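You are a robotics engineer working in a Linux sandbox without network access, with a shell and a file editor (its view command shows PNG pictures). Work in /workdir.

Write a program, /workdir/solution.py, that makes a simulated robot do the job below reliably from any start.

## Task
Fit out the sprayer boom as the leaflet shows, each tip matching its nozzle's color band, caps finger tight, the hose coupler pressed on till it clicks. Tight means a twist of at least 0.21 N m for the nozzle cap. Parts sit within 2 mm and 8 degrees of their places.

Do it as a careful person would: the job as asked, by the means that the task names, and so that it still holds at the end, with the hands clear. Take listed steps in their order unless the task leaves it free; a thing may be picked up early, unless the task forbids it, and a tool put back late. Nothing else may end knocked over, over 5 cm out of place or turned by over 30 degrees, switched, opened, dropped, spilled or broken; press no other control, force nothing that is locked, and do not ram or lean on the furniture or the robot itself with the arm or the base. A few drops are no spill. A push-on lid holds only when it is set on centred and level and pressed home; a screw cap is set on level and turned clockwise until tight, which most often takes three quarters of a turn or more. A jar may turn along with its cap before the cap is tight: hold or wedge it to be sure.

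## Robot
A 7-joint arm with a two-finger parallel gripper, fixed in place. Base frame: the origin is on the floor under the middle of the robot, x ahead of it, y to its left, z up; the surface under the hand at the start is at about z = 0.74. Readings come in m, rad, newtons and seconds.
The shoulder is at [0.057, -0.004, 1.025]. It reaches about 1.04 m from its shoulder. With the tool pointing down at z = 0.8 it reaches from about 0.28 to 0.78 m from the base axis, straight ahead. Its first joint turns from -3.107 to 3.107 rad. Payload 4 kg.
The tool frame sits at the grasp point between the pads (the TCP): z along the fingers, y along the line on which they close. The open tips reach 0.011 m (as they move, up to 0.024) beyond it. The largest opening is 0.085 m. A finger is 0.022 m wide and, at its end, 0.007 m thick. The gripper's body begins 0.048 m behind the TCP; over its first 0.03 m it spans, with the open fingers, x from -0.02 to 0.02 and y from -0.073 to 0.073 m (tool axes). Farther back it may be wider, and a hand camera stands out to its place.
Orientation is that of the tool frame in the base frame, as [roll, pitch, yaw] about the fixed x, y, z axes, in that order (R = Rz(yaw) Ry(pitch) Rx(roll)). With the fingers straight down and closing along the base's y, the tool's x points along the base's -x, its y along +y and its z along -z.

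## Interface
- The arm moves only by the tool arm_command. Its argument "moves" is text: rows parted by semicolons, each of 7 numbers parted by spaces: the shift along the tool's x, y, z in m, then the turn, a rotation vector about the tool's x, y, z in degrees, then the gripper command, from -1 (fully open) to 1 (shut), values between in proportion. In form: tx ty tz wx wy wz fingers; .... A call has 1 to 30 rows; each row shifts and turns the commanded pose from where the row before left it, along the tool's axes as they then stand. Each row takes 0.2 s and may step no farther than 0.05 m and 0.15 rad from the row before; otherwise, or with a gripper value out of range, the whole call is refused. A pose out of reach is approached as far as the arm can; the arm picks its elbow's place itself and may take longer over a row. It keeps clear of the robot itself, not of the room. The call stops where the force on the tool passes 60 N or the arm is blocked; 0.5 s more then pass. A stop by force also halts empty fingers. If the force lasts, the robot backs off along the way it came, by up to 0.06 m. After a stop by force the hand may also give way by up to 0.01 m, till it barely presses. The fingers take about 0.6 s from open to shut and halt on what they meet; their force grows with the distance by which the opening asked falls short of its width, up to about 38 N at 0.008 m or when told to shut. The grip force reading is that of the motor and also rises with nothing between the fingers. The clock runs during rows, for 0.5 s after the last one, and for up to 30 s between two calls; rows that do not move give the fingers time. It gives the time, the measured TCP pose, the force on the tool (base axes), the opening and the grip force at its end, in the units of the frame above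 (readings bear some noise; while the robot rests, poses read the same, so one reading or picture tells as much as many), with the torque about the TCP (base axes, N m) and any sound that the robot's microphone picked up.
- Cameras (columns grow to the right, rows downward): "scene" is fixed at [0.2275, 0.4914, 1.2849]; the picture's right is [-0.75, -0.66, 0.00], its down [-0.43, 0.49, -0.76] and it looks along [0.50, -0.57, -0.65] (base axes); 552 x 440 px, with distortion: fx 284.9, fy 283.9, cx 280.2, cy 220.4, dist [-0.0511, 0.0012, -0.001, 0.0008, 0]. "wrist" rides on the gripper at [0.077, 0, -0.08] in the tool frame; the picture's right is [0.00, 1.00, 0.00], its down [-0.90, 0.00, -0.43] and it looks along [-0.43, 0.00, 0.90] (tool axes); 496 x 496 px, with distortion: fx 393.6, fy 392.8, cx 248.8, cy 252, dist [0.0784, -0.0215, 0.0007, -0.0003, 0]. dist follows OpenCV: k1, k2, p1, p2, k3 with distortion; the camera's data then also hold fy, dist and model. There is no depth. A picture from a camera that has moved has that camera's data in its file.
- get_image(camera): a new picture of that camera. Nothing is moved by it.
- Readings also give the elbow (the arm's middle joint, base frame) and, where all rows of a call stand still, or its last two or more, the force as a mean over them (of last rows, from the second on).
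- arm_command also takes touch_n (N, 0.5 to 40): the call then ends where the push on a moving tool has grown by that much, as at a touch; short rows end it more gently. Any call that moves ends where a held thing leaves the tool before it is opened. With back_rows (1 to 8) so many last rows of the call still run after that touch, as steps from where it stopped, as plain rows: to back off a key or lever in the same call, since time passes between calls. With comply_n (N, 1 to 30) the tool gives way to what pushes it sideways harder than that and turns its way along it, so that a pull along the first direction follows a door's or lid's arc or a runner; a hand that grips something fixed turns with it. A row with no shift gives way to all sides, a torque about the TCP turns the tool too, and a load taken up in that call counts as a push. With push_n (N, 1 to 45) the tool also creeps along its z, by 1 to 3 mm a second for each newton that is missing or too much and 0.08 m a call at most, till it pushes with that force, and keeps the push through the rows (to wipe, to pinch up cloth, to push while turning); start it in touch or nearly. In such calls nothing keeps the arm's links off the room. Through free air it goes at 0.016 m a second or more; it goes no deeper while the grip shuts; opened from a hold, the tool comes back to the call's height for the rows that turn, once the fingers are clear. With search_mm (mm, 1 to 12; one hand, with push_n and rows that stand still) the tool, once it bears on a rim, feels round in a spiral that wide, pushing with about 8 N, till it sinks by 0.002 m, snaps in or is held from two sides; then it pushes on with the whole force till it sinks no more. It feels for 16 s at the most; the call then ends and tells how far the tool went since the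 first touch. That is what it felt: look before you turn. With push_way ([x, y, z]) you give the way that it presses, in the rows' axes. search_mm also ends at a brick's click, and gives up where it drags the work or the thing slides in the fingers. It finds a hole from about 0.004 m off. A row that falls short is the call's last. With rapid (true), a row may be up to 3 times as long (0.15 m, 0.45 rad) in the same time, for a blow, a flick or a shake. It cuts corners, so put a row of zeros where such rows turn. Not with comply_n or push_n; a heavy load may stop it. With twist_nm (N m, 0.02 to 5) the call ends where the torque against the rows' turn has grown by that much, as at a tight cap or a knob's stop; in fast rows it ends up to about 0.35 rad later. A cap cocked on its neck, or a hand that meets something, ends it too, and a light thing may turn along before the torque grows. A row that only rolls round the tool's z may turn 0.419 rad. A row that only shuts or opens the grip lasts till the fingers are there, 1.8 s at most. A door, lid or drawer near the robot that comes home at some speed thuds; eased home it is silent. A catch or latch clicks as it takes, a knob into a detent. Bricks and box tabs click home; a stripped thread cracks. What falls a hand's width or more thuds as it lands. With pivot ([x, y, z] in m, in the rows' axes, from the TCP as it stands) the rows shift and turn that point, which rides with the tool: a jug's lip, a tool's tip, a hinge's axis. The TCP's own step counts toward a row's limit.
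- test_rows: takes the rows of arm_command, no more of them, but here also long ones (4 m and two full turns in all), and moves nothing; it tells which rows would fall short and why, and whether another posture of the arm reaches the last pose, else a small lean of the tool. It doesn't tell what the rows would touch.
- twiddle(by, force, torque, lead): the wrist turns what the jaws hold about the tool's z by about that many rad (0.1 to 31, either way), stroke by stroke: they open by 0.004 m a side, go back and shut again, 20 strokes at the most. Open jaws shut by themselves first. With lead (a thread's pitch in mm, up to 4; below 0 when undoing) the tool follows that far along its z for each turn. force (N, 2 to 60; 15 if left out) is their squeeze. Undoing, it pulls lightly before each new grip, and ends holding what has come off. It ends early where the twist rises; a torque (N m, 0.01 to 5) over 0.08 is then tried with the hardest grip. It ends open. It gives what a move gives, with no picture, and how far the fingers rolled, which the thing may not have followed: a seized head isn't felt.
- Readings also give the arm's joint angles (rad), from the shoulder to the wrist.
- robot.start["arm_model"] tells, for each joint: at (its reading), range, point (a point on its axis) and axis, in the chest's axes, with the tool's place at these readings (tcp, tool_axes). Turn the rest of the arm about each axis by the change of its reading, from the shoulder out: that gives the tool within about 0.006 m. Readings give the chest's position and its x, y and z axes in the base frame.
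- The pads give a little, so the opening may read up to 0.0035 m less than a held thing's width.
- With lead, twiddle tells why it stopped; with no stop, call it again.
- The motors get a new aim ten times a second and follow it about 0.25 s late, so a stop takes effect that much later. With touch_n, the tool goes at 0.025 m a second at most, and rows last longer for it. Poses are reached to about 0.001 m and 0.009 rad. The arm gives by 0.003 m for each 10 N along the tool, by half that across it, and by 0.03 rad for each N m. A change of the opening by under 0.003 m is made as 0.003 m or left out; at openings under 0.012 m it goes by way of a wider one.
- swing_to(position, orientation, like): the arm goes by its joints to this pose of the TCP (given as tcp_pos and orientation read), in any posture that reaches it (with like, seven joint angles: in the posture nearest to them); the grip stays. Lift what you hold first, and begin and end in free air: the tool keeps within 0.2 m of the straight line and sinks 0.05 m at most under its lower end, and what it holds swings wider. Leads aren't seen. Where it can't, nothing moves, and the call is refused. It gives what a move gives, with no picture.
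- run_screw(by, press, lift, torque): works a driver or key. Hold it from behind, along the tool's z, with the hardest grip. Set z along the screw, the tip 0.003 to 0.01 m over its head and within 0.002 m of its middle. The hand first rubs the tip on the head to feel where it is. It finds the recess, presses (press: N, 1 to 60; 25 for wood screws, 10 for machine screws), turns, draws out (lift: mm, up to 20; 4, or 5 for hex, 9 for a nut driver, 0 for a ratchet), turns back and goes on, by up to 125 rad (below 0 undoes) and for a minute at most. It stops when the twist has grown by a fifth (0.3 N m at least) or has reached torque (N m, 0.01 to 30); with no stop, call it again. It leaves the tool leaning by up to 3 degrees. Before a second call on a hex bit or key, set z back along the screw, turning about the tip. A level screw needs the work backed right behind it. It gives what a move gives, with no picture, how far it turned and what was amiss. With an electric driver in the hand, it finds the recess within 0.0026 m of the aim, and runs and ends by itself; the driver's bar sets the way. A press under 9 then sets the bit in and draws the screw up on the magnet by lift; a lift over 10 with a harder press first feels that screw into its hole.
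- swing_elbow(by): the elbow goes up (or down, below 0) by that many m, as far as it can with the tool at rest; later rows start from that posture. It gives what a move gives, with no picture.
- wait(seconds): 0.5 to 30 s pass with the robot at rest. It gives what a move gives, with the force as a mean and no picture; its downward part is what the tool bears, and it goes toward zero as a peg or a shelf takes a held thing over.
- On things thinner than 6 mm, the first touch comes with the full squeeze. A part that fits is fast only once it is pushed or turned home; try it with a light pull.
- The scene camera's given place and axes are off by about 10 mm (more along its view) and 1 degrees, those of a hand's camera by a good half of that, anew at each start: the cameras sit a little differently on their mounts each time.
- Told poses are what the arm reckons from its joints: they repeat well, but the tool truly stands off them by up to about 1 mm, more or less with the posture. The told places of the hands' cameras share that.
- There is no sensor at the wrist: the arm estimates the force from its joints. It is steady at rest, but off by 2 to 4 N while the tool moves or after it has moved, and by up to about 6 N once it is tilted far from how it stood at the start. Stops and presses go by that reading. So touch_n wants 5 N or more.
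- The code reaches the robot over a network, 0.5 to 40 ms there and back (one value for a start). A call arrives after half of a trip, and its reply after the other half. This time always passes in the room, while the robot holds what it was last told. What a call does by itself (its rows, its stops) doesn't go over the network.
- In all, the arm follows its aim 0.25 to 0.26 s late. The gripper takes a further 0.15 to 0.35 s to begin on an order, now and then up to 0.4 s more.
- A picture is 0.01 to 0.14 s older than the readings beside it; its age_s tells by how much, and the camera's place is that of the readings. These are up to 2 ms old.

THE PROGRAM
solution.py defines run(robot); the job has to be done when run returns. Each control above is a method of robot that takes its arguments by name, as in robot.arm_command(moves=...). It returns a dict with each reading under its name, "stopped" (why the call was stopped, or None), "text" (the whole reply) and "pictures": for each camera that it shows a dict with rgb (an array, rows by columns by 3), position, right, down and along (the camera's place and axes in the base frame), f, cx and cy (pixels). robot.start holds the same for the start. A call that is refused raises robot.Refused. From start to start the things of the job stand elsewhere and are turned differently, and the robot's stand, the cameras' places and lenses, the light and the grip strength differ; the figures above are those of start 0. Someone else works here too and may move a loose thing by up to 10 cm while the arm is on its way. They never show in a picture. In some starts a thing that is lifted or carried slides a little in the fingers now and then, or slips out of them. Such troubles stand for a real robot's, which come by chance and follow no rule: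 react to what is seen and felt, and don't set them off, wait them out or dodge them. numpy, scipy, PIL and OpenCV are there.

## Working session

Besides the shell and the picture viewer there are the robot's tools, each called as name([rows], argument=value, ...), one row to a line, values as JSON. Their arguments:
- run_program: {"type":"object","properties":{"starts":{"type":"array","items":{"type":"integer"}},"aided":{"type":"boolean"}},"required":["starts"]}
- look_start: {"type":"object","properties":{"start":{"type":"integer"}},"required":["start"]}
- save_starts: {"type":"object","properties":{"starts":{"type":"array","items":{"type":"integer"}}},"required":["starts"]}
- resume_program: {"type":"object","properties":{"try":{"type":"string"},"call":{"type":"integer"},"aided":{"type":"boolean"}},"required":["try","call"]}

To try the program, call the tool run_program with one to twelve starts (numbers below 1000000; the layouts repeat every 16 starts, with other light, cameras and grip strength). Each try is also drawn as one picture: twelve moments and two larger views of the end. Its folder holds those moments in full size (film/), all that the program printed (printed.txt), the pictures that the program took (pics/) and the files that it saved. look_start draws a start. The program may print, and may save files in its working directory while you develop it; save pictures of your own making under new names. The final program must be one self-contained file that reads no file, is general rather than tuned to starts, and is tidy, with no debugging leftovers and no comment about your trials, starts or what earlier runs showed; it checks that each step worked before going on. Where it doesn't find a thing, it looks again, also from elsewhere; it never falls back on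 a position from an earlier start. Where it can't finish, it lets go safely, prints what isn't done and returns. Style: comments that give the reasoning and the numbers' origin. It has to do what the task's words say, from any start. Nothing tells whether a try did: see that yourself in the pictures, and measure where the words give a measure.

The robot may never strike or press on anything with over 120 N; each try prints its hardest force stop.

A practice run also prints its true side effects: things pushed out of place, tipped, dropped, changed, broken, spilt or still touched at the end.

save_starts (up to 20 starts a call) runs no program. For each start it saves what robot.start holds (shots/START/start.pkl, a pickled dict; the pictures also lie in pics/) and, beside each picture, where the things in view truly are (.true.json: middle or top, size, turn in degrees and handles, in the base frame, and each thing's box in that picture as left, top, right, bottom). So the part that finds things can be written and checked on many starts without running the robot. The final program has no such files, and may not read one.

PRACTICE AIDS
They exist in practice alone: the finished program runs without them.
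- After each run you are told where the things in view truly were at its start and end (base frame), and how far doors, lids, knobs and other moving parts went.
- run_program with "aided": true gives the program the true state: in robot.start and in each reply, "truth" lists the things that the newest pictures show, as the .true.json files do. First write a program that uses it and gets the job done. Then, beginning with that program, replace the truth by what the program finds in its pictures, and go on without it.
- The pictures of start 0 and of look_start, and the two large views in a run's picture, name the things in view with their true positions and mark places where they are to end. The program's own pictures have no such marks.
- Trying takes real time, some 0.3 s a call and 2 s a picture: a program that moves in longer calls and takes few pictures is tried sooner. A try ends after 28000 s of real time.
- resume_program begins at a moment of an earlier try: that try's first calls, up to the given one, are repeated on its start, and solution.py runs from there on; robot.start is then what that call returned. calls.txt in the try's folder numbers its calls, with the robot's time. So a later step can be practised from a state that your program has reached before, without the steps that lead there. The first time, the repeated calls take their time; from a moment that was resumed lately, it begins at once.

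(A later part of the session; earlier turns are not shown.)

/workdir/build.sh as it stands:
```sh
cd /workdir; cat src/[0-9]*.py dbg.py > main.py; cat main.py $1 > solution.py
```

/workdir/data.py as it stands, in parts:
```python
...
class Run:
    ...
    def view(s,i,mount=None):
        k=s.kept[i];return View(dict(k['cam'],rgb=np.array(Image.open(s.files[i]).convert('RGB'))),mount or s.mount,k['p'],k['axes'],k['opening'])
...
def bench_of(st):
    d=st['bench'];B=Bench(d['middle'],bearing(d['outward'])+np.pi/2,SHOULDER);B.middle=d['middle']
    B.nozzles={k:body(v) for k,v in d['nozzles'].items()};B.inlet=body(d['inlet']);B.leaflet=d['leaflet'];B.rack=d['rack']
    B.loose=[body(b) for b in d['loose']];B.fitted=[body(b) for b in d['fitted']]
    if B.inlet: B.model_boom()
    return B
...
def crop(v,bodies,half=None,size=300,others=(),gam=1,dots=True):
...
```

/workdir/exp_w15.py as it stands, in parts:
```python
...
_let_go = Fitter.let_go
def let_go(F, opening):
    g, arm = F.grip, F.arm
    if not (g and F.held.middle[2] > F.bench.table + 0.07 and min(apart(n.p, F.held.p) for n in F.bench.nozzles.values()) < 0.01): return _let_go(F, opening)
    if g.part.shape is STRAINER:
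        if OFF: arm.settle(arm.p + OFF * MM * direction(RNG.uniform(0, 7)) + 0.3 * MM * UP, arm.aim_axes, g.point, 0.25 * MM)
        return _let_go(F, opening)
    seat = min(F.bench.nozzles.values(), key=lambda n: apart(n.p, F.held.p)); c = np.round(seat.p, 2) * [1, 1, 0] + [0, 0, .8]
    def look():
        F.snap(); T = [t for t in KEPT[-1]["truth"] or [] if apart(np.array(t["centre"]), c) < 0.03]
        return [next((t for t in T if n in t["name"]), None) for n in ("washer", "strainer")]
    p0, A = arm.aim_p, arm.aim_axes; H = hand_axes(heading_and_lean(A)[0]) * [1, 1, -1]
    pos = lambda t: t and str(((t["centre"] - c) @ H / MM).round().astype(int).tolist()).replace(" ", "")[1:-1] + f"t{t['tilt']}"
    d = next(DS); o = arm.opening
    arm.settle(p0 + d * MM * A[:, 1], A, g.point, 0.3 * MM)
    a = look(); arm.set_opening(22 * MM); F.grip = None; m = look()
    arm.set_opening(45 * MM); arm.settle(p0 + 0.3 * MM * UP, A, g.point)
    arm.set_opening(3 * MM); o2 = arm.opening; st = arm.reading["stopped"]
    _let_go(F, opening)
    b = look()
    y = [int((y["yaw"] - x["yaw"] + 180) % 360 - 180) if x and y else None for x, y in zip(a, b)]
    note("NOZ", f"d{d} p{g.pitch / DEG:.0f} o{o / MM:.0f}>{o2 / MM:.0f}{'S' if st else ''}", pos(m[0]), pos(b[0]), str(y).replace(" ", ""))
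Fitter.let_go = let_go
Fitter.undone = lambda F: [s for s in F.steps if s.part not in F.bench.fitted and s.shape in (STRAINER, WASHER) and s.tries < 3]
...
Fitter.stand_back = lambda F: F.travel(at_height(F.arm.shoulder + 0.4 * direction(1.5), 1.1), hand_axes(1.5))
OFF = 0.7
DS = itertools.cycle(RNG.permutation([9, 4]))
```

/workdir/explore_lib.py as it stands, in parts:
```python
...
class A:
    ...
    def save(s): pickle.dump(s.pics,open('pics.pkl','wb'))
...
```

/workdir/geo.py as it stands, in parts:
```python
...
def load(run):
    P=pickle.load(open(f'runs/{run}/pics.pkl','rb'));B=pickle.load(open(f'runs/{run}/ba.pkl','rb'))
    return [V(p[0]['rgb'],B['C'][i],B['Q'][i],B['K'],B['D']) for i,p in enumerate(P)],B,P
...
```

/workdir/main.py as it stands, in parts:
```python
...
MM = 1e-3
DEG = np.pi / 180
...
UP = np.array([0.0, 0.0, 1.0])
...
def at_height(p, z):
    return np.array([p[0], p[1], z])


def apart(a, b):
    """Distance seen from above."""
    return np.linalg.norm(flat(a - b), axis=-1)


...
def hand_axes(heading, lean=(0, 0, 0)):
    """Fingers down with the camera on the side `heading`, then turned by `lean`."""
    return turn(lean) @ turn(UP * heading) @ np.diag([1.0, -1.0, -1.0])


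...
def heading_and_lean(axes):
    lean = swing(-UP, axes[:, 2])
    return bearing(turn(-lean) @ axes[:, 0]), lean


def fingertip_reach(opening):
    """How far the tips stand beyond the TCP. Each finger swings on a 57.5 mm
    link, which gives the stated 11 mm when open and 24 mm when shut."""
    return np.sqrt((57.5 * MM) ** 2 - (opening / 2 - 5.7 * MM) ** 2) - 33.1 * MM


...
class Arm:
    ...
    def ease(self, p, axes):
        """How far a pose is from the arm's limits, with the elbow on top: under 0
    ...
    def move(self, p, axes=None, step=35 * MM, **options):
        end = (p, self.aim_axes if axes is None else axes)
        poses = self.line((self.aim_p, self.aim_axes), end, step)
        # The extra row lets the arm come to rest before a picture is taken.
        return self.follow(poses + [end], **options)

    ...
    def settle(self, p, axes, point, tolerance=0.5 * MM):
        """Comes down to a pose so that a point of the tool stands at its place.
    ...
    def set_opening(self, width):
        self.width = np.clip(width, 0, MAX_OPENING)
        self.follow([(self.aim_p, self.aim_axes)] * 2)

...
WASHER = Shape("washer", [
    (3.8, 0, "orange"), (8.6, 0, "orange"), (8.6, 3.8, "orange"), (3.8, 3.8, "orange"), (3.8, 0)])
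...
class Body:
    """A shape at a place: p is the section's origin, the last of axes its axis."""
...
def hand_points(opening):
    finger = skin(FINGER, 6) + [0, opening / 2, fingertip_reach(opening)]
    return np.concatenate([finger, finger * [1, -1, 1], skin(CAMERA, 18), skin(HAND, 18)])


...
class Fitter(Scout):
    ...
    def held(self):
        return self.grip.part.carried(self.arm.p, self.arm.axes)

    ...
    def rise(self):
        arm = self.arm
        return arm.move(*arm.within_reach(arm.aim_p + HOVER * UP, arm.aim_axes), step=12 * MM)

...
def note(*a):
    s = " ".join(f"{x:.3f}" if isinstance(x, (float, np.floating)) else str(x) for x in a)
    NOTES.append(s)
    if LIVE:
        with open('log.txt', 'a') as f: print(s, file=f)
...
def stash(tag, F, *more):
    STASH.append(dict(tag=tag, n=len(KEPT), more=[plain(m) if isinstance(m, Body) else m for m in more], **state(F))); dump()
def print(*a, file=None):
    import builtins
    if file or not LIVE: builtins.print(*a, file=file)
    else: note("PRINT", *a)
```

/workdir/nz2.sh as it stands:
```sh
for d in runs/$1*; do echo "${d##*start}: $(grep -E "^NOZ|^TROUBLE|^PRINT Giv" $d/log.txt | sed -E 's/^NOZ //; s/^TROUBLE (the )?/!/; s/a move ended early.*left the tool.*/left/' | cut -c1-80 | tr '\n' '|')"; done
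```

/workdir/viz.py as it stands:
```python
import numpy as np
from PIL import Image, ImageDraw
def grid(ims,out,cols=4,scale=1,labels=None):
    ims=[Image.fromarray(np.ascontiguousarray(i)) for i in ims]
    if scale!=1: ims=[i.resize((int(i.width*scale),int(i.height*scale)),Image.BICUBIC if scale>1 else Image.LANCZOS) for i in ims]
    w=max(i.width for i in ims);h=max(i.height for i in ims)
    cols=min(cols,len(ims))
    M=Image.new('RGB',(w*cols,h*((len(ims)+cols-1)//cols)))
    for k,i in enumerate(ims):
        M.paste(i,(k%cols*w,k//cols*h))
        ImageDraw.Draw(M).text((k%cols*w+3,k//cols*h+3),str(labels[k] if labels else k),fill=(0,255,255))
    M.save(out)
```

run_program(starts=[753,754,755,756], aided=true)

```text
start 753: the program ran to its end; ended at 442 s after 207 calls; force stops 0; side effects: none; picture: runs/074_start753/film.png
truly, at the start (base frame, m): nozzle strainer middle [0.333, -0.627, 0.756], turned 90.0 degrees; sealing washer middle [0.402, -0.554, 0.769], turned 178.0 degrees; red spray tip middle [0.267, -0.527, 0.748], turned 99.0 degrees; nozzle strainer middle [0.224, -0.672, 0.764], turned -135.0 degrees; sealing washer middle [0.362, -0.552, 0.769], turned 178.0 degrees; yellow spray tip middle [0.206, -0.547, 0.748], turned 26.0 degrees; nozzle strainer middle [0.495, -0.494, 0.756], turned 14.0 degrees; sealing washer middle [0.322, -0.55, 0.769], turned 178.0 degrees; blue spray tip middle [0.007, -0.63, 0.748], turned -103.0 degrees; nozzle cap middle [0.4, -0.48, 0.748], turned 161.0 degrees; nozzle cap middle [0.01, -0.566, 0.748], turned -151.0 degrees; nozzle cap middle [0.148, -0.5, 0.748], turned -55.0 degrees; hose coupler middle [0.239, -0.611, 0.755], turned 27.0 degrees; nozzle rack middle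 [0.422, -0.554, 0.756], turned 178.0 degrees
truly, at the end (base frame, m): sealing washer middle [0.44, -0.692, 0.827], turned 150.0 degrees; red spray tip middle [0.267, -0.527, 0.748], turned 99.0 degrees; nozzle strainer middle [0.25, -0.69, 0.806], turned -118.0 degrees; sealing washer middle [0.06, -0.69, 0.824], turned 124.0 degrees; yellow spray tip middle [0.206, -0.547, 0.748], turned 26.0 degrees; sealing washer middle [0.252, -0.691, 0.831], turned -162.0 degrees; blue spray tip middle [0.007, -0.63, 0.748], turned -103.0 degrees; nozzle cap middle [0.4, -0.48, 0.748], turned 161.0 degrees; nozzle cap middle [0.01, -0.566, 0.748], turned -151.0 degrees; nozzle cap middle [0.148, -0.5, 0.748], turned -55.0 degrees; hose coupler middle [0.239, -0.611, 0.755], turned 27.0 degrees

start 754: the program ran to its end; ended at 367 s after 203 calls; force stops 0; side effects: none; picture: runs/074_start754/film.png
truly, at the start (base frame, m): nozzle strainer middle [0.478, 0.26, 0.756], turned -36.0 degrees; red spray tip middle [0.52, -0.082, 0.748], turned -172.0 degrees; nozzle strainer middle [0.557, 0.162, 0.756], turned -33.0 degrees; sealing washer middle [0.599, 0.284, 0.769], turned -107.0 degrees; yellow spray tip middle [0.61, -0.038, 0.748], turned -82.0 degrees; nozzle strainer middle [0.493, 0.329, 0.756], turned -11.0 degrees; sealing washer middle [0.587, 0.246, 0.769], turned -107.0 degrees; blue spray tip middle [0.553, -0.133, 0.748], turned -134.0 degrees; nozzle cap middle [0.488, -0.181, 0.748], turned -136.0 degrees; nozzle cap middle [0.484, 0.114, 0.748], turned 13.0 degrees; nozzle cap middle [0.693, -0.207, 0.748], turned 24.0 degrees; hose coupler middle [0.641, 0.108, 0.755], turned 66.0 degrees
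truly, at the end (base frame, m): red spray tip middle [0.52, -0.082, 0.748], turned -172.0 degrees; yellow spray tip middle [0.61, -0.038, 0.748], turned -82.0 degrees; blue spray tip middle [0.553, -0.133, 0.748], turned -134.0 degrees; nozzle cap middle [0.488, -0.181, 0.748], turned -136.0 degrees; nozzle cap middle [0.484, 0.114, 0.748], turned 13.0 degrees; nozzle cap middle [0.693, -0.207, 0.748], turned 24.0 degrees; hose coupler middle [0.641, 0.108, 0.755], turned 66.0 degrees

start 755: the program ran to its end; ended at 417 s after 221 calls; force stops 0; side effects: none; picture: runs/074_start755/film.png
truly, at the start (base frame, m): nozzle strainer middle [0.719, 0.443, 0.756], turned 19.0 degrees; red spray tip middle [0.634, 0.133, 0.748], turned -163.0 degrees; nozzle strainer middle [0.626, 0.2, 0.756], turned 107.0 degrees; yellow spray tip middle [0.517, 0.254, 0.748], turned 151.0 degrees; nozzle strainer middle [0.543, 0.419, 0.756], turned 114.0 degrees; blue spray tip middle [0.537, 0.012, 0.748], turned -98.0 degrees; nozzle cap middle [0.581, 0.066, 0.748], turned 178.0 degrees; nozzle cap middle [0.554, -0.097, 0.748], turned -163.0 degrees; nozzle cap middle [0.579, 0.13, 0.748], turned -128.0 degrees; hose coupler middle [0.65, -0.162, 0.755], turned 173.0 degrees; bump knob middle [0.56, -0.42, 0.751], turned -90.0 degrees
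truly, at the end (base frame, m):

start 756: the program ran to its end; ended at 368 s after 201 calls; force stops 0; side effects: none; picture: runs/074_start756/film.png
truly, at the start (base frame, m): nozzle strainer middle [0.554, 0.267, 0.756], turned -104.0 degrees; sealing washer middle [0.642, 0.169, 0.769], turned -82.0 degrees; red spray tip middle [0.558, -0.131, 0.748], turned 177.0 degrees; nozzle strainer middle [0.536, 0.229, 0.756], turned 52.0 degrees; sealing washer middle [0.648, 0.129, 0.769], turned -82.0 degrees; yellow spray tip middle [0.552, 0.0, 0.748], turned -42.0 degrees; nozzle strainer middle [0.71, 0.013, 0.764], turned 9.0 degrees; sealing washer middle [0.654, 0.09, 0.769], turned -82.0 degrees; blue spray tip middle [0.501, -0.28, 0.748], turned 148.0 degrees; nozzle cap middle [0.567, -0.255, 0.748], turned 9.0 degrees; nozzle cap middle [0.601, -0.055, 0.748], turned 6.0 degrees; nozzle cap middle [0.661, -0.047, 0.748], turned 116.0 degrees; hose coupler middle [0.581, -0.195, 0.755], turned 155.0 degrees; nozzle rack middle [0.639, 0.188, 0.756], turned -82.0 degrees
truly, at the end (base frame, m): red spray tip middle [0.558, -0.131, 0.748], turned 177.0 degrees; yellow spray tip middle [0.552, 0.0, 0.748], turned -42.0 degrees; blue spray tip middle [0.501, -0.28, 0.748], turned 148.0 degrees; nozzle cap middle [0.567, -0.255, 0.748], turned 9.0 degrees; nozzle cap middle [0.601, -0.055, 0.748], turned 6.0 degrees; nozzle cap middle [0.661, -0.047, 0.748], turned 116.0 degrees; hose coupler middle [0.581, -0.195, 0.755], turned 155.0 degrees
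```

```bash
cd /workdir && bash nz2.sh 074
```

```text
753: d9 p-25 o17>3 1,10,30t0 2,1,27t24 [-10,0]|d4 p-5 o17>3 0,3,28t32 0,0,24t0 [-6,8]|d9 p-10 o17>12 1,9,30t0 1,-2,31t90 [45,11]|
754: d4 p-5 o17>3 1,3,28t143 None [None,None]|d9 p0 o17>3 1,8,30t0 0,-1,24t0 [-9,-3]|d4 p0 o17>3 0,0,26t16 0,-1,24t0 [0,0]|
755: d4 p-15 o18>4 0,0,26t16 -1,0,24t0 [0,0]|d9 p-5 o17>3 -1,9,30t0 0,0,24t0 [9,-1]|d4 p-5 o18>4 0,0,26t16 0,-1,24t0 [-7,0]|
756: d9 p-10 o18>4 0,9,30t0 0,0,24t0 [8,-29]|d4 p-5 o17>3 0,1,27t23 0,0,24t0 [2,0]|d9 p-5 o17>3 0,9,30t0 1,-1,24t0 [8,0]|
```

```bash
cd /workdir && cat runs/*/log.txt | grep -E "^TAB" | grep -oE "^TAB \[[^]]*\]" | tr -d ' ' | sed 's/TAB//; s/,None//' | tr '\n' ' '; echo; cat runs/*/log.txt | grep -E "^DROP" | awk '{print ($3>16.4)?"rigid":"soft"}' | sort | uniq -c; cat runs/*/log.txt | grep -E "^REL" | awk '{print ($3>16.4)?"rigid":"soft", ($0~/GONE/)?"gone":"ok"}' | sort | uniq -c; cat > t50.py <<'E'
from data import *
ims=[]
for n in ('074_start754','074_start755'):
    r=Run(n)
    idx=[i for i,k in enumerate(r.kept) if 'look' in k['who'][:1] and 'let_go' in k['who']]
    B=bench_of(r.stash[-1])
    for i in idx[:6]:
        v=r.view(i);seat=min(B.nozzles.values(),key=lambda s:apart(s.p,r.kept[i]['p']))
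        ims.append(crop(v,[Body(WASHER,seat.p)],half=22*MM,size=330,dots=False,gam=.7))
Image.fromarray(np.vstack([np.hstack(ims[k:k+3]) for k in (0,3,6)])).save('v/d.png')
E
python t50.py
```

```text
[4] [-2] [3] [4] [3] [1] [2] [2] [-1] [2] [-3] [0] [4] [-6] [1] [3] [3] [4] [2] [1] [-2] [4] [-1] [-4] [2] [2] [-3] [3] [0] [-2] [2] [3] [2] [1] [-2] [0] 
     17 rigid
    278 soft
     10 rigid ok
      3 soft gone
    154 soft ok
```

View /workdir/v/d.png

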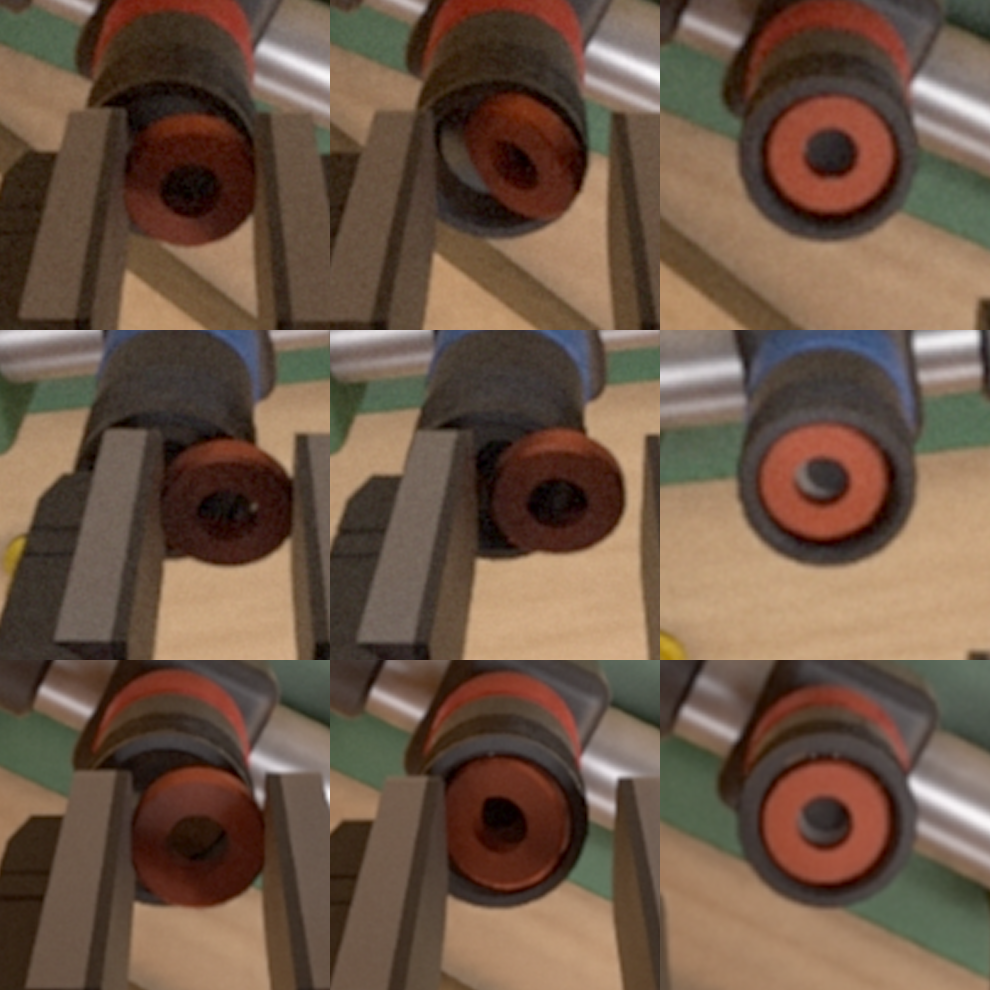

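```bash
cd /workdir && python - <<'E'
s=open('exp_w15.py').read()
i=s.index("    d = next(DS)");j=s.index("Fitter.let_go = let_go")
s=s[:i]+'''    d = 9; pre = next(DS); o = arm.opening; y = A[:, 1]; mid = at_height(F.held.p, seat.p[2])
    arm.settle(p0 + d * MM * y, A, g.point, 0.3 * MM)
    arm.set_opening(22 * MM); F.grip = None; a = look()
    arm.move(arm.aim_p + 10 * MM * UP); arm.set_opening(3 * MM)
    P = hand_axes(heading_and_lean(A)[0]); q = np.array([0, 0, fingertip_reach(3 * MM)])
    if arm.ease(mid + 0.05 * UP, P) > 0.1: A = P
    else: q[0] = -11 * MM * np.sign(A[2, 0])
    at = lambda d, h: mid + d * MM * y + h * MM * UP - A @ q
    arm.settle(at(d, 5.3), A, q); f0 = arm.force; e = arm.aim_p - at(d, 5.3)
    arm.move(at(d, 3.8 - pre) + e); z1 = (arm.p - at(d, 0))[2] / MM; f1 = arm.force - f0
    arm.move(at(-1, 3.8 - pre) + e, step=2 * MM); z2 = (arm.p - at(0, 0)) @ H / MM; f2 = (arm.force - f0) @ H
    F.rise(); arm.set_opening(0.04)
    b = look()
    yw = [int((y["yaw"] - x["yaw"] + 180) % 360 - 180) if x and y else None for x, y in zip(a, b)]
    note("NOZ", f"pre{pre} q{q[0] / MM:.0f} z{z1:.1f}>{z2[2]:.1f} y{z2[1]:.1f} f{f1[2]:.0f}>{f2[2]:.0f}", pos(a[0]), pos(b[0]), str(yw).replace(" ", ""))
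'''+s[j:].replace("[9, 4]","[1, 2.5]").replace("* [1, 1, -1]","")
open('exp_w16.py','w').write(s)
E
sh build.sh exp_w16.py
```

```text
(no output)
```

run_program(starts=[757,758,759,760], aided=true)

```text
start 757: the program ran to its end; ended at 530 s after 262 calls; force stops 0; side effects: none; picture: runs/075_start757/film.png
truly, at the start (base frame, m): nozzle strainer middle [0.627, 0.032, 0.756], turned -167.0 degrees; sealing washer middle [0.566, 0.215, 0.769], turned -92.0 degrees; nozzle strainer middle [0.481, 0.289, 0.756], turned 90.0 degrees; sealing washer middle [0.565, 0.175, 0.769], turned -92.0 degrees; yellow spray tip middle [0.625, 0.096, 0.748], turned 45.0 degrees; nozzle strainer middle [0.444, 0.196, 0.756], turned 19.0 degrees; sealing washer middle [0.563, 0.135, 0.769], turned -92.0 degrees; blue spray tip middle [0.455, 0.124, 0.748], turned -82.0 degrees; nozzle cap middle [0.47, -0.093, 0.748], turned -145.0 degrees; nozzle cap middle [0.636, 0.182, 0.748], turned 141.0 degrees; nozzle cap middle [0.602, -0.201, 0.748], turned 79.0 degrees; hose coupler middle [0.552, 0.007, 0.755], turned -136.0 degrees; nozzle rack middle [0.567, 0.235, 0.756], turned -92.0 degrees
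truly, at the end (base frame, m): sealing washer middle [0.693, 0.235, 0.83], turned -119.0 degrees; yellow spray tip middle [0.625, 0.096, 0.748], turned 45.0 degrees; sealing washer middle [0.69, 0.047, 0.828], turned -139.0 degrees; blue spray tip middle [0.455, 0.124, 0.748], turned -82.0 degrees; nozzle cap middle [0.47, -0.093, 0.748], turned -145.0 degrees; nozzle cap middle [0.636, 0.182, 0.748], turned 141.0 degrees; nozzle cap middle [0.602, -0.201, 0.748], turned 79.0 degrees; hose coupler middle [0.552, 0.007, 0.755], turned -136.0 degrees

start 758: the program ran to its end; ended at 447 s after 249 calls; force stops 1, the hardest at 60 N; side effects: none; picture: runs/075_start758/film.png
truly, at the start (base frame, m): nozzle strainer middle [0.555, 0.542, 0.756], turned -102.0 degrees; red spray tip middle [0.501, 0.111, 0.748], turned -137.0 degrees; nozzle strainer middle [0.404, 0.277, 0.756], turned 123.0 degrees; yellow spray tip middle [0.398, 0.073, 0.748], turned 98.0 degrees; nozzle strainer middle [0.448, 0.257, 0.756], turned 102.0 degrees; sealing washer middle [0.533, 0.261, 0.769], turned -82.0 degrees; blue spray tip middle [0.447, 0.079, 0.748], turned 65.0 degrees; nozzle cap middle [0.594, -0.116, 0.748], turned -117.0 degrees; nozzle cap middle [0.416, -0.007, 0.748], turned 25.0 degrees; nozzle cap middle [0.463, 0.175, 0.748], turned -114.0 degrees; hose coupler middle [0.491, -0.086, 0.755], turned 43.0 degrees; leaflet middle [0.845, 0.126, 0.873], turned -105.0 degrees; nozzle rack middle [0.52, 0.36, 0.756], turned -82.0 degrees
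truly, at the end (base frame, m): red spray tip middle [0.501, 0.111, 0.748], turned -137.0 degrees; yellow spray tip middle [0.398, 0.073, 0.748], turned 98.0 degrees; blue spray tip middle [0.447, 0.079, 0.748], turned 65.0 degrees; nozzle cap middle [0.594, -0.116, 0.748], turned -117.0 degrees; nozzle cap middle [0.416, -0.007, 0.748], turned 25.0 degrees; nozzle cap middle [0.463, 0.175, 0.748], turned -114.0 degrees; hose coupler middle [0.491, -0.086, 0.755], turned 43.0 degrees

start 759: the program ran to its end; ended at 422 s after 225 calls; force stops 0; side effects: none; picture: runs/075_start759/film.png
truly, at the start (base frame, m): nozzle strainer middle [0.6, 0.328, 0.756], turned -162.0 degrees; sealing washer middle [0.511, 0.223, 0.769], turned -72.0 degrees; red spray tip middle [0.544, -0.158, 0.748], turned -126.0 degrees; nozzle strainer middle [0.716, 0.445, 0.756], turned -129.0 degrees; sealing washer middle [0.523, 0.185, 0.769], turned -72.0 degrees; yellow spray tip middle [0.51, -0.03, 0.748], turned 10.0 degrees; nozzle strainer middle [0.599, 0.431, 0.756], turned 176.0 degrees; sealing washer middle [0.536, 0.147, 0.769], turned -72.0 degrees; blue spray tip middle [0.506, 0.011, 0.748], turned -99.0 degrees; nozzle cap middle [0.607, 0.093, 0.748], turned 122.0 degrees; nozzle cap middle [0.551, 0.016, 0.748], turned -10.0 degrees; nozzle cap middle [0.594, -0.073, 0.748], turned 75.0 degrees; hose coupler middle [0.49, -0.084, 0.755], turned 98.0 degrees; nozzle rack middle [0.505, 0.242, 0.756], turned -72.0 degrees
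truly, at the end (base frame, m): sealing washer middle [0.693, 0.335, 0.83], turned -116.0 degrees; yellow spray tip middle [0.51, -0.03, 0.748], turned 10.0 degrees; sealing washer middle [0.691, 0.145, 0.83], turned -124.0 degrees; blue spray tip middle [0.506, 0.011, 0.748], turned -99.0 degrees; nozzle cap middle [0.607, 0.093, 0.748], turned 122.0 degrees; nozzle cap middle [0.551, 0.016, 0.748], turned -10.0 degrees; nozzle cap middle [0.594, -0.073, 0.748], turned 75.0 degrees; hose coupler middle [0.49, -0.084, 0.755], turned 98.0 degrees

start 760: the program ran to its end; ended at 835 s after 389 calls; force stops 0; side effects: none; picture: runs/075_start760/film.png
truly, at the start (base frame, m): nozzle strainer middle [0.598, 0.331, 0.756], turned 125.0 degrees; sealing washer middle [0.52, 0.4, 0.769], turned -90.0 degrees; red spray tip middle [0.435, -0.01, 0.748], turned -44.0 degrees; nozzle strainer middle [0.434, 0.406, 0.756], turned -22.0 degrees; sealing washer middle [0.52, 0.36, 0.769], turned -90.0 degrees; yellow spray tip middle [0.461, 0.207, 0.748], turned 108.0 degrees; nozzle strainer middle [0.61, 0.252, 0.764], turned -30.0 degrees; sealing washer middle [0.52, 0.32, 0.769], turned -90.0 degrees; blue spray tip middle [0.578, 0.451, 0.748], turned 173.0 degrees; nozzle cap middle [0.547, -0.002, 0.748], turned -1.0 degrees; nozzle cap middle [0.458, 0.277, 0.748], turned -133.0 degrees; nozzle cap middle [0.502, -0.08, 0.748], turned -128.0 degrees; hose coupler middle [0.544, 0.104, 0.755], turned -131.0 degrees; bump knob middle [0.46, -0.32, 0.751], turned -90.0 degrees
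truly, at the end (base frame, m): sealing washer middle [0.64, 0.056, 0.828], turned -139.0 degrees; red spray tip middle [0.435, -0.01, 0.748], turned -44.0 degrees; nozzle strainer middle [0.641, 0.44, 0.806], turned -31.0 degrees; sealing washer middle [0.64, 0.249, 0.824], turned -105.0 degrees; yellow spray tip middle [0.459, 0.206, 0.748], turned 105.0 degrees; blue spray tip middle [0.578, 0.451, 0.748], turned 173.0 degrees; nozzle cap middle [0.547, -0.002, 0.748], turned -1.0 degrees; nozzle cap middle [0.458, 0.278, 0.748], turned -133.0 degrees; nozzle cap middle [0.502, -0.08, 0.748], turned -128.0 degrees; hose coupler middle [0.544, 0.104, 0.755], turned -131.0 degrees
```

```bash
cd /workdir && bash nz2.sh 075
```

```text
757: !strainer is not where it was seen|pre2.5 q0 z3.5>3.6 y1.0 f5>5 1,10,30t0 1,6,30t17 [-1,0]|pre1.0 q0 z4.1>3.4 y-2.0 f3>0 1,9,30t0 1,7,30t31 [-7,0]|pre2.5 q0 z3.9>1.3 y-2.1 f6>2 0,10,30t0 0,3,28t34 [-10,0]|
758: pre2.5 q-11 z2.7>1.3 y2.8 f4>2 0,9,30t0 None [None,0]|pre1.0 q0 z3.1>3.5 y-1.4 f0>0 1,9,30t0 2,0,28t29 [-5,0]|pre2.5 q0 z1.3>1.2 y-0.6 f0>-1 1,4,29t40 1,-1,24t0 [8,0]|
759: pre1.0 q-11 z4.0>3.4 y-1.4 f1>-2 0,8,30t0 0,6,30t21 [-3,0]|!washer did not go onto its seat|pre2.5 q0 z1.1>1.6 y-0.8 f1>1 0,0,24t0 0,0,24t0 [0,0]|pre1.0 q0 z4.1>3.7 y-1.3 f2>1 0,8,30t0 0,5,30t27 [-3,0]|
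760: pre1.0 q-11 z4.3>4.3 y1.8 f2>3 -1,9,30t0 14,-26,84t32 [16,0]|!strainer did not go onto its seat|!strainer did not go onto its seat|pre2.5 q0 z3.4>3.8 y-0.9 f5>-1 -1,8,30t0 0,4,28t38 [-4,0]|pre1.0 q0 z3.0>2.1 y-0.8 f0>1 0,5,30t30 0,1,24t0 [8,0]|
```

```bash
cd /workdir && cat > t51.py <<'E'
from data import *
import re
A=pickle.load(open('B.pkl','rb'));H=np.array([a['off']@a['A'] for a in A]);bias=H.mean(0);print('bias',bias,H.std(0))
num=lambda s:np.array([float(x) for x in s.split()])
R=[]
for n in sorted({a['run'] for a in A}):
    r=Run(n);log=open(r.dir+'/log.txt').read()
    overs=[s for s in r.stash if s['tag']=='over']
    blocks=re.split(r'^  held ',log,flags=re.M)[1:]
    if len(blocks)!=len(overs): continue
    last={}
    for s,b in zip(overs,blocks):
        if s['held'][0]!='strainer': continue
        m=re.match(r'([\d.]+) \[([^]]*)\]\n  relocate \d+ \w+ nozzle ([\d.]+) \[([^]]*)\]\n   settle (\d+) \[([^]]*)\]\n  set True \[([^]]*)\]',b)
        if not m: last.pop(s['more'][0][0],None);continue
        k=r.kept[s['n']-1];Hd=hand_axes(heading_and_lean(k['axes'])[0])
        last[s['more'][0][0]]=dict(Hd=Hd,slide=num(m[2]),seen=num(m[4])@Hd,err=num(m[7])@Hd,lean=np.linalg.norm(heading_and_lean(k['axes'])[1])/DEG)
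    for a in A:
        if a['run']==n and a['seat'] in last:
            e=last.pop(a['seat']);e['s']=(a['off']-a['A']@bias)@e['Hd'];e['bad']=a['bad'];e['run']=int(n[:3]);R.append(e)
print(len(R));g=lambda k:np.array([e[k] for e in R])
for k in ('slide','seen','err','s'): print(k,g(k).mean(0),g(k).std(0))
for ax in (0,1):
    X=np.c_[np.ones(len(R)),g('slide')[:,ax],g('seen')[:,ax],g('err')[:,ax]];y=g('s')[:,ax]
    b=np.linalg.lstsq(X,y,rcond=None)[0];res=y-X@b;print(ax,b,np.sqrt(np.diag(np.linalg.inv(X.T@X)))*res.std(),y.std(),res.std())
E
python t51.py
```

```text
bias [-0.22 -0.01  0.  ] [0.36 0.34 0.  ]
367
slide [-0.03 -0.    0.  ] [0.31 0.15 0.  ]
seen [-0.07 -0.01  0.  ] [0.23 0.21 0.  ]
err [ 0.08  0.02 -0.23] [0.26 0.22 0.44]
s [-0.  0.  0.] [0.36 0.35 0.  ]
0 [ 0.01  0.09 -0.02 -0.11] [0.02 0.06 0.08 0.07] 0.361206805707741 0.35930901168266643
1 [ 0.    0.04 -0.06  0.  ] [0.02 0.13 0.09 0.08] 0.345707403873046 0.34544613892178844
```

```bash
cd /workdir && python - <<'E'
s=open('exp_w15.py').read()
i=s.index("    d = next(DS)");j=s.index("Fitter.let_go = let_go")
s=s[:i]+'''    d = next(DS); o = arm.opening; y = A[:, 1]; mid = at_height(F.held.p, seat.p[2])
    arm.settle(p0 + d * MM * y, A, g.point, 0.3 * MM)
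    a = look(); arm.set_opening(21 * MM); F.grip = None
    if d > 8: arm.move(arm.aim_p - (d - 2) * MM * y, step=2 * MM)
    m = look()
    pitch = np.arcsin(A[2, 0]); q = np.array([-np.sign(pitch) * np.clip(11 - 1 / np.tan(abs(pitch) + 1e-4), 0, 9.3) * MM, 0, fingertip_reach(12 * MM)])
    p = mid + 3 * MM * y - A @ q; p[2] = seat.p[2] + 0.5 * MM - (hand_points(0.012) @ A[2]).min()
    arm.set_opening(26 * MM); ok = arm.settle(p, A, q)
    arm.set_opening(7 * MM); o2 = arm.opening; st = arm.reading["stopped"]
    _let_go(F, opening)
    b = look()
    yw = [int((y["yaw"] - x["yaw"] + 180) % 360 - 180) if x and y else None for x, y in zip(a, b)]
    note("NOZ", f"d{d} p{g.pitch / DEG:.0f} o{o / MM:.0f}>{o2 / MM:.0f}{'S' if st else ''}{'' if ok else 'T'}", pos(m[0]), pos(b[0]), str(yw).replace(" ", ""))
'''+s[j:].replace("[9, 4]","[10, 5]").replace("* [1, 1, -1]","").replace("OFF = 0.7","OFF = 0")
open('exp_w17.py','w').write(s)
E
sh build.sh exp_w17.py
```

```text
(no output)
```

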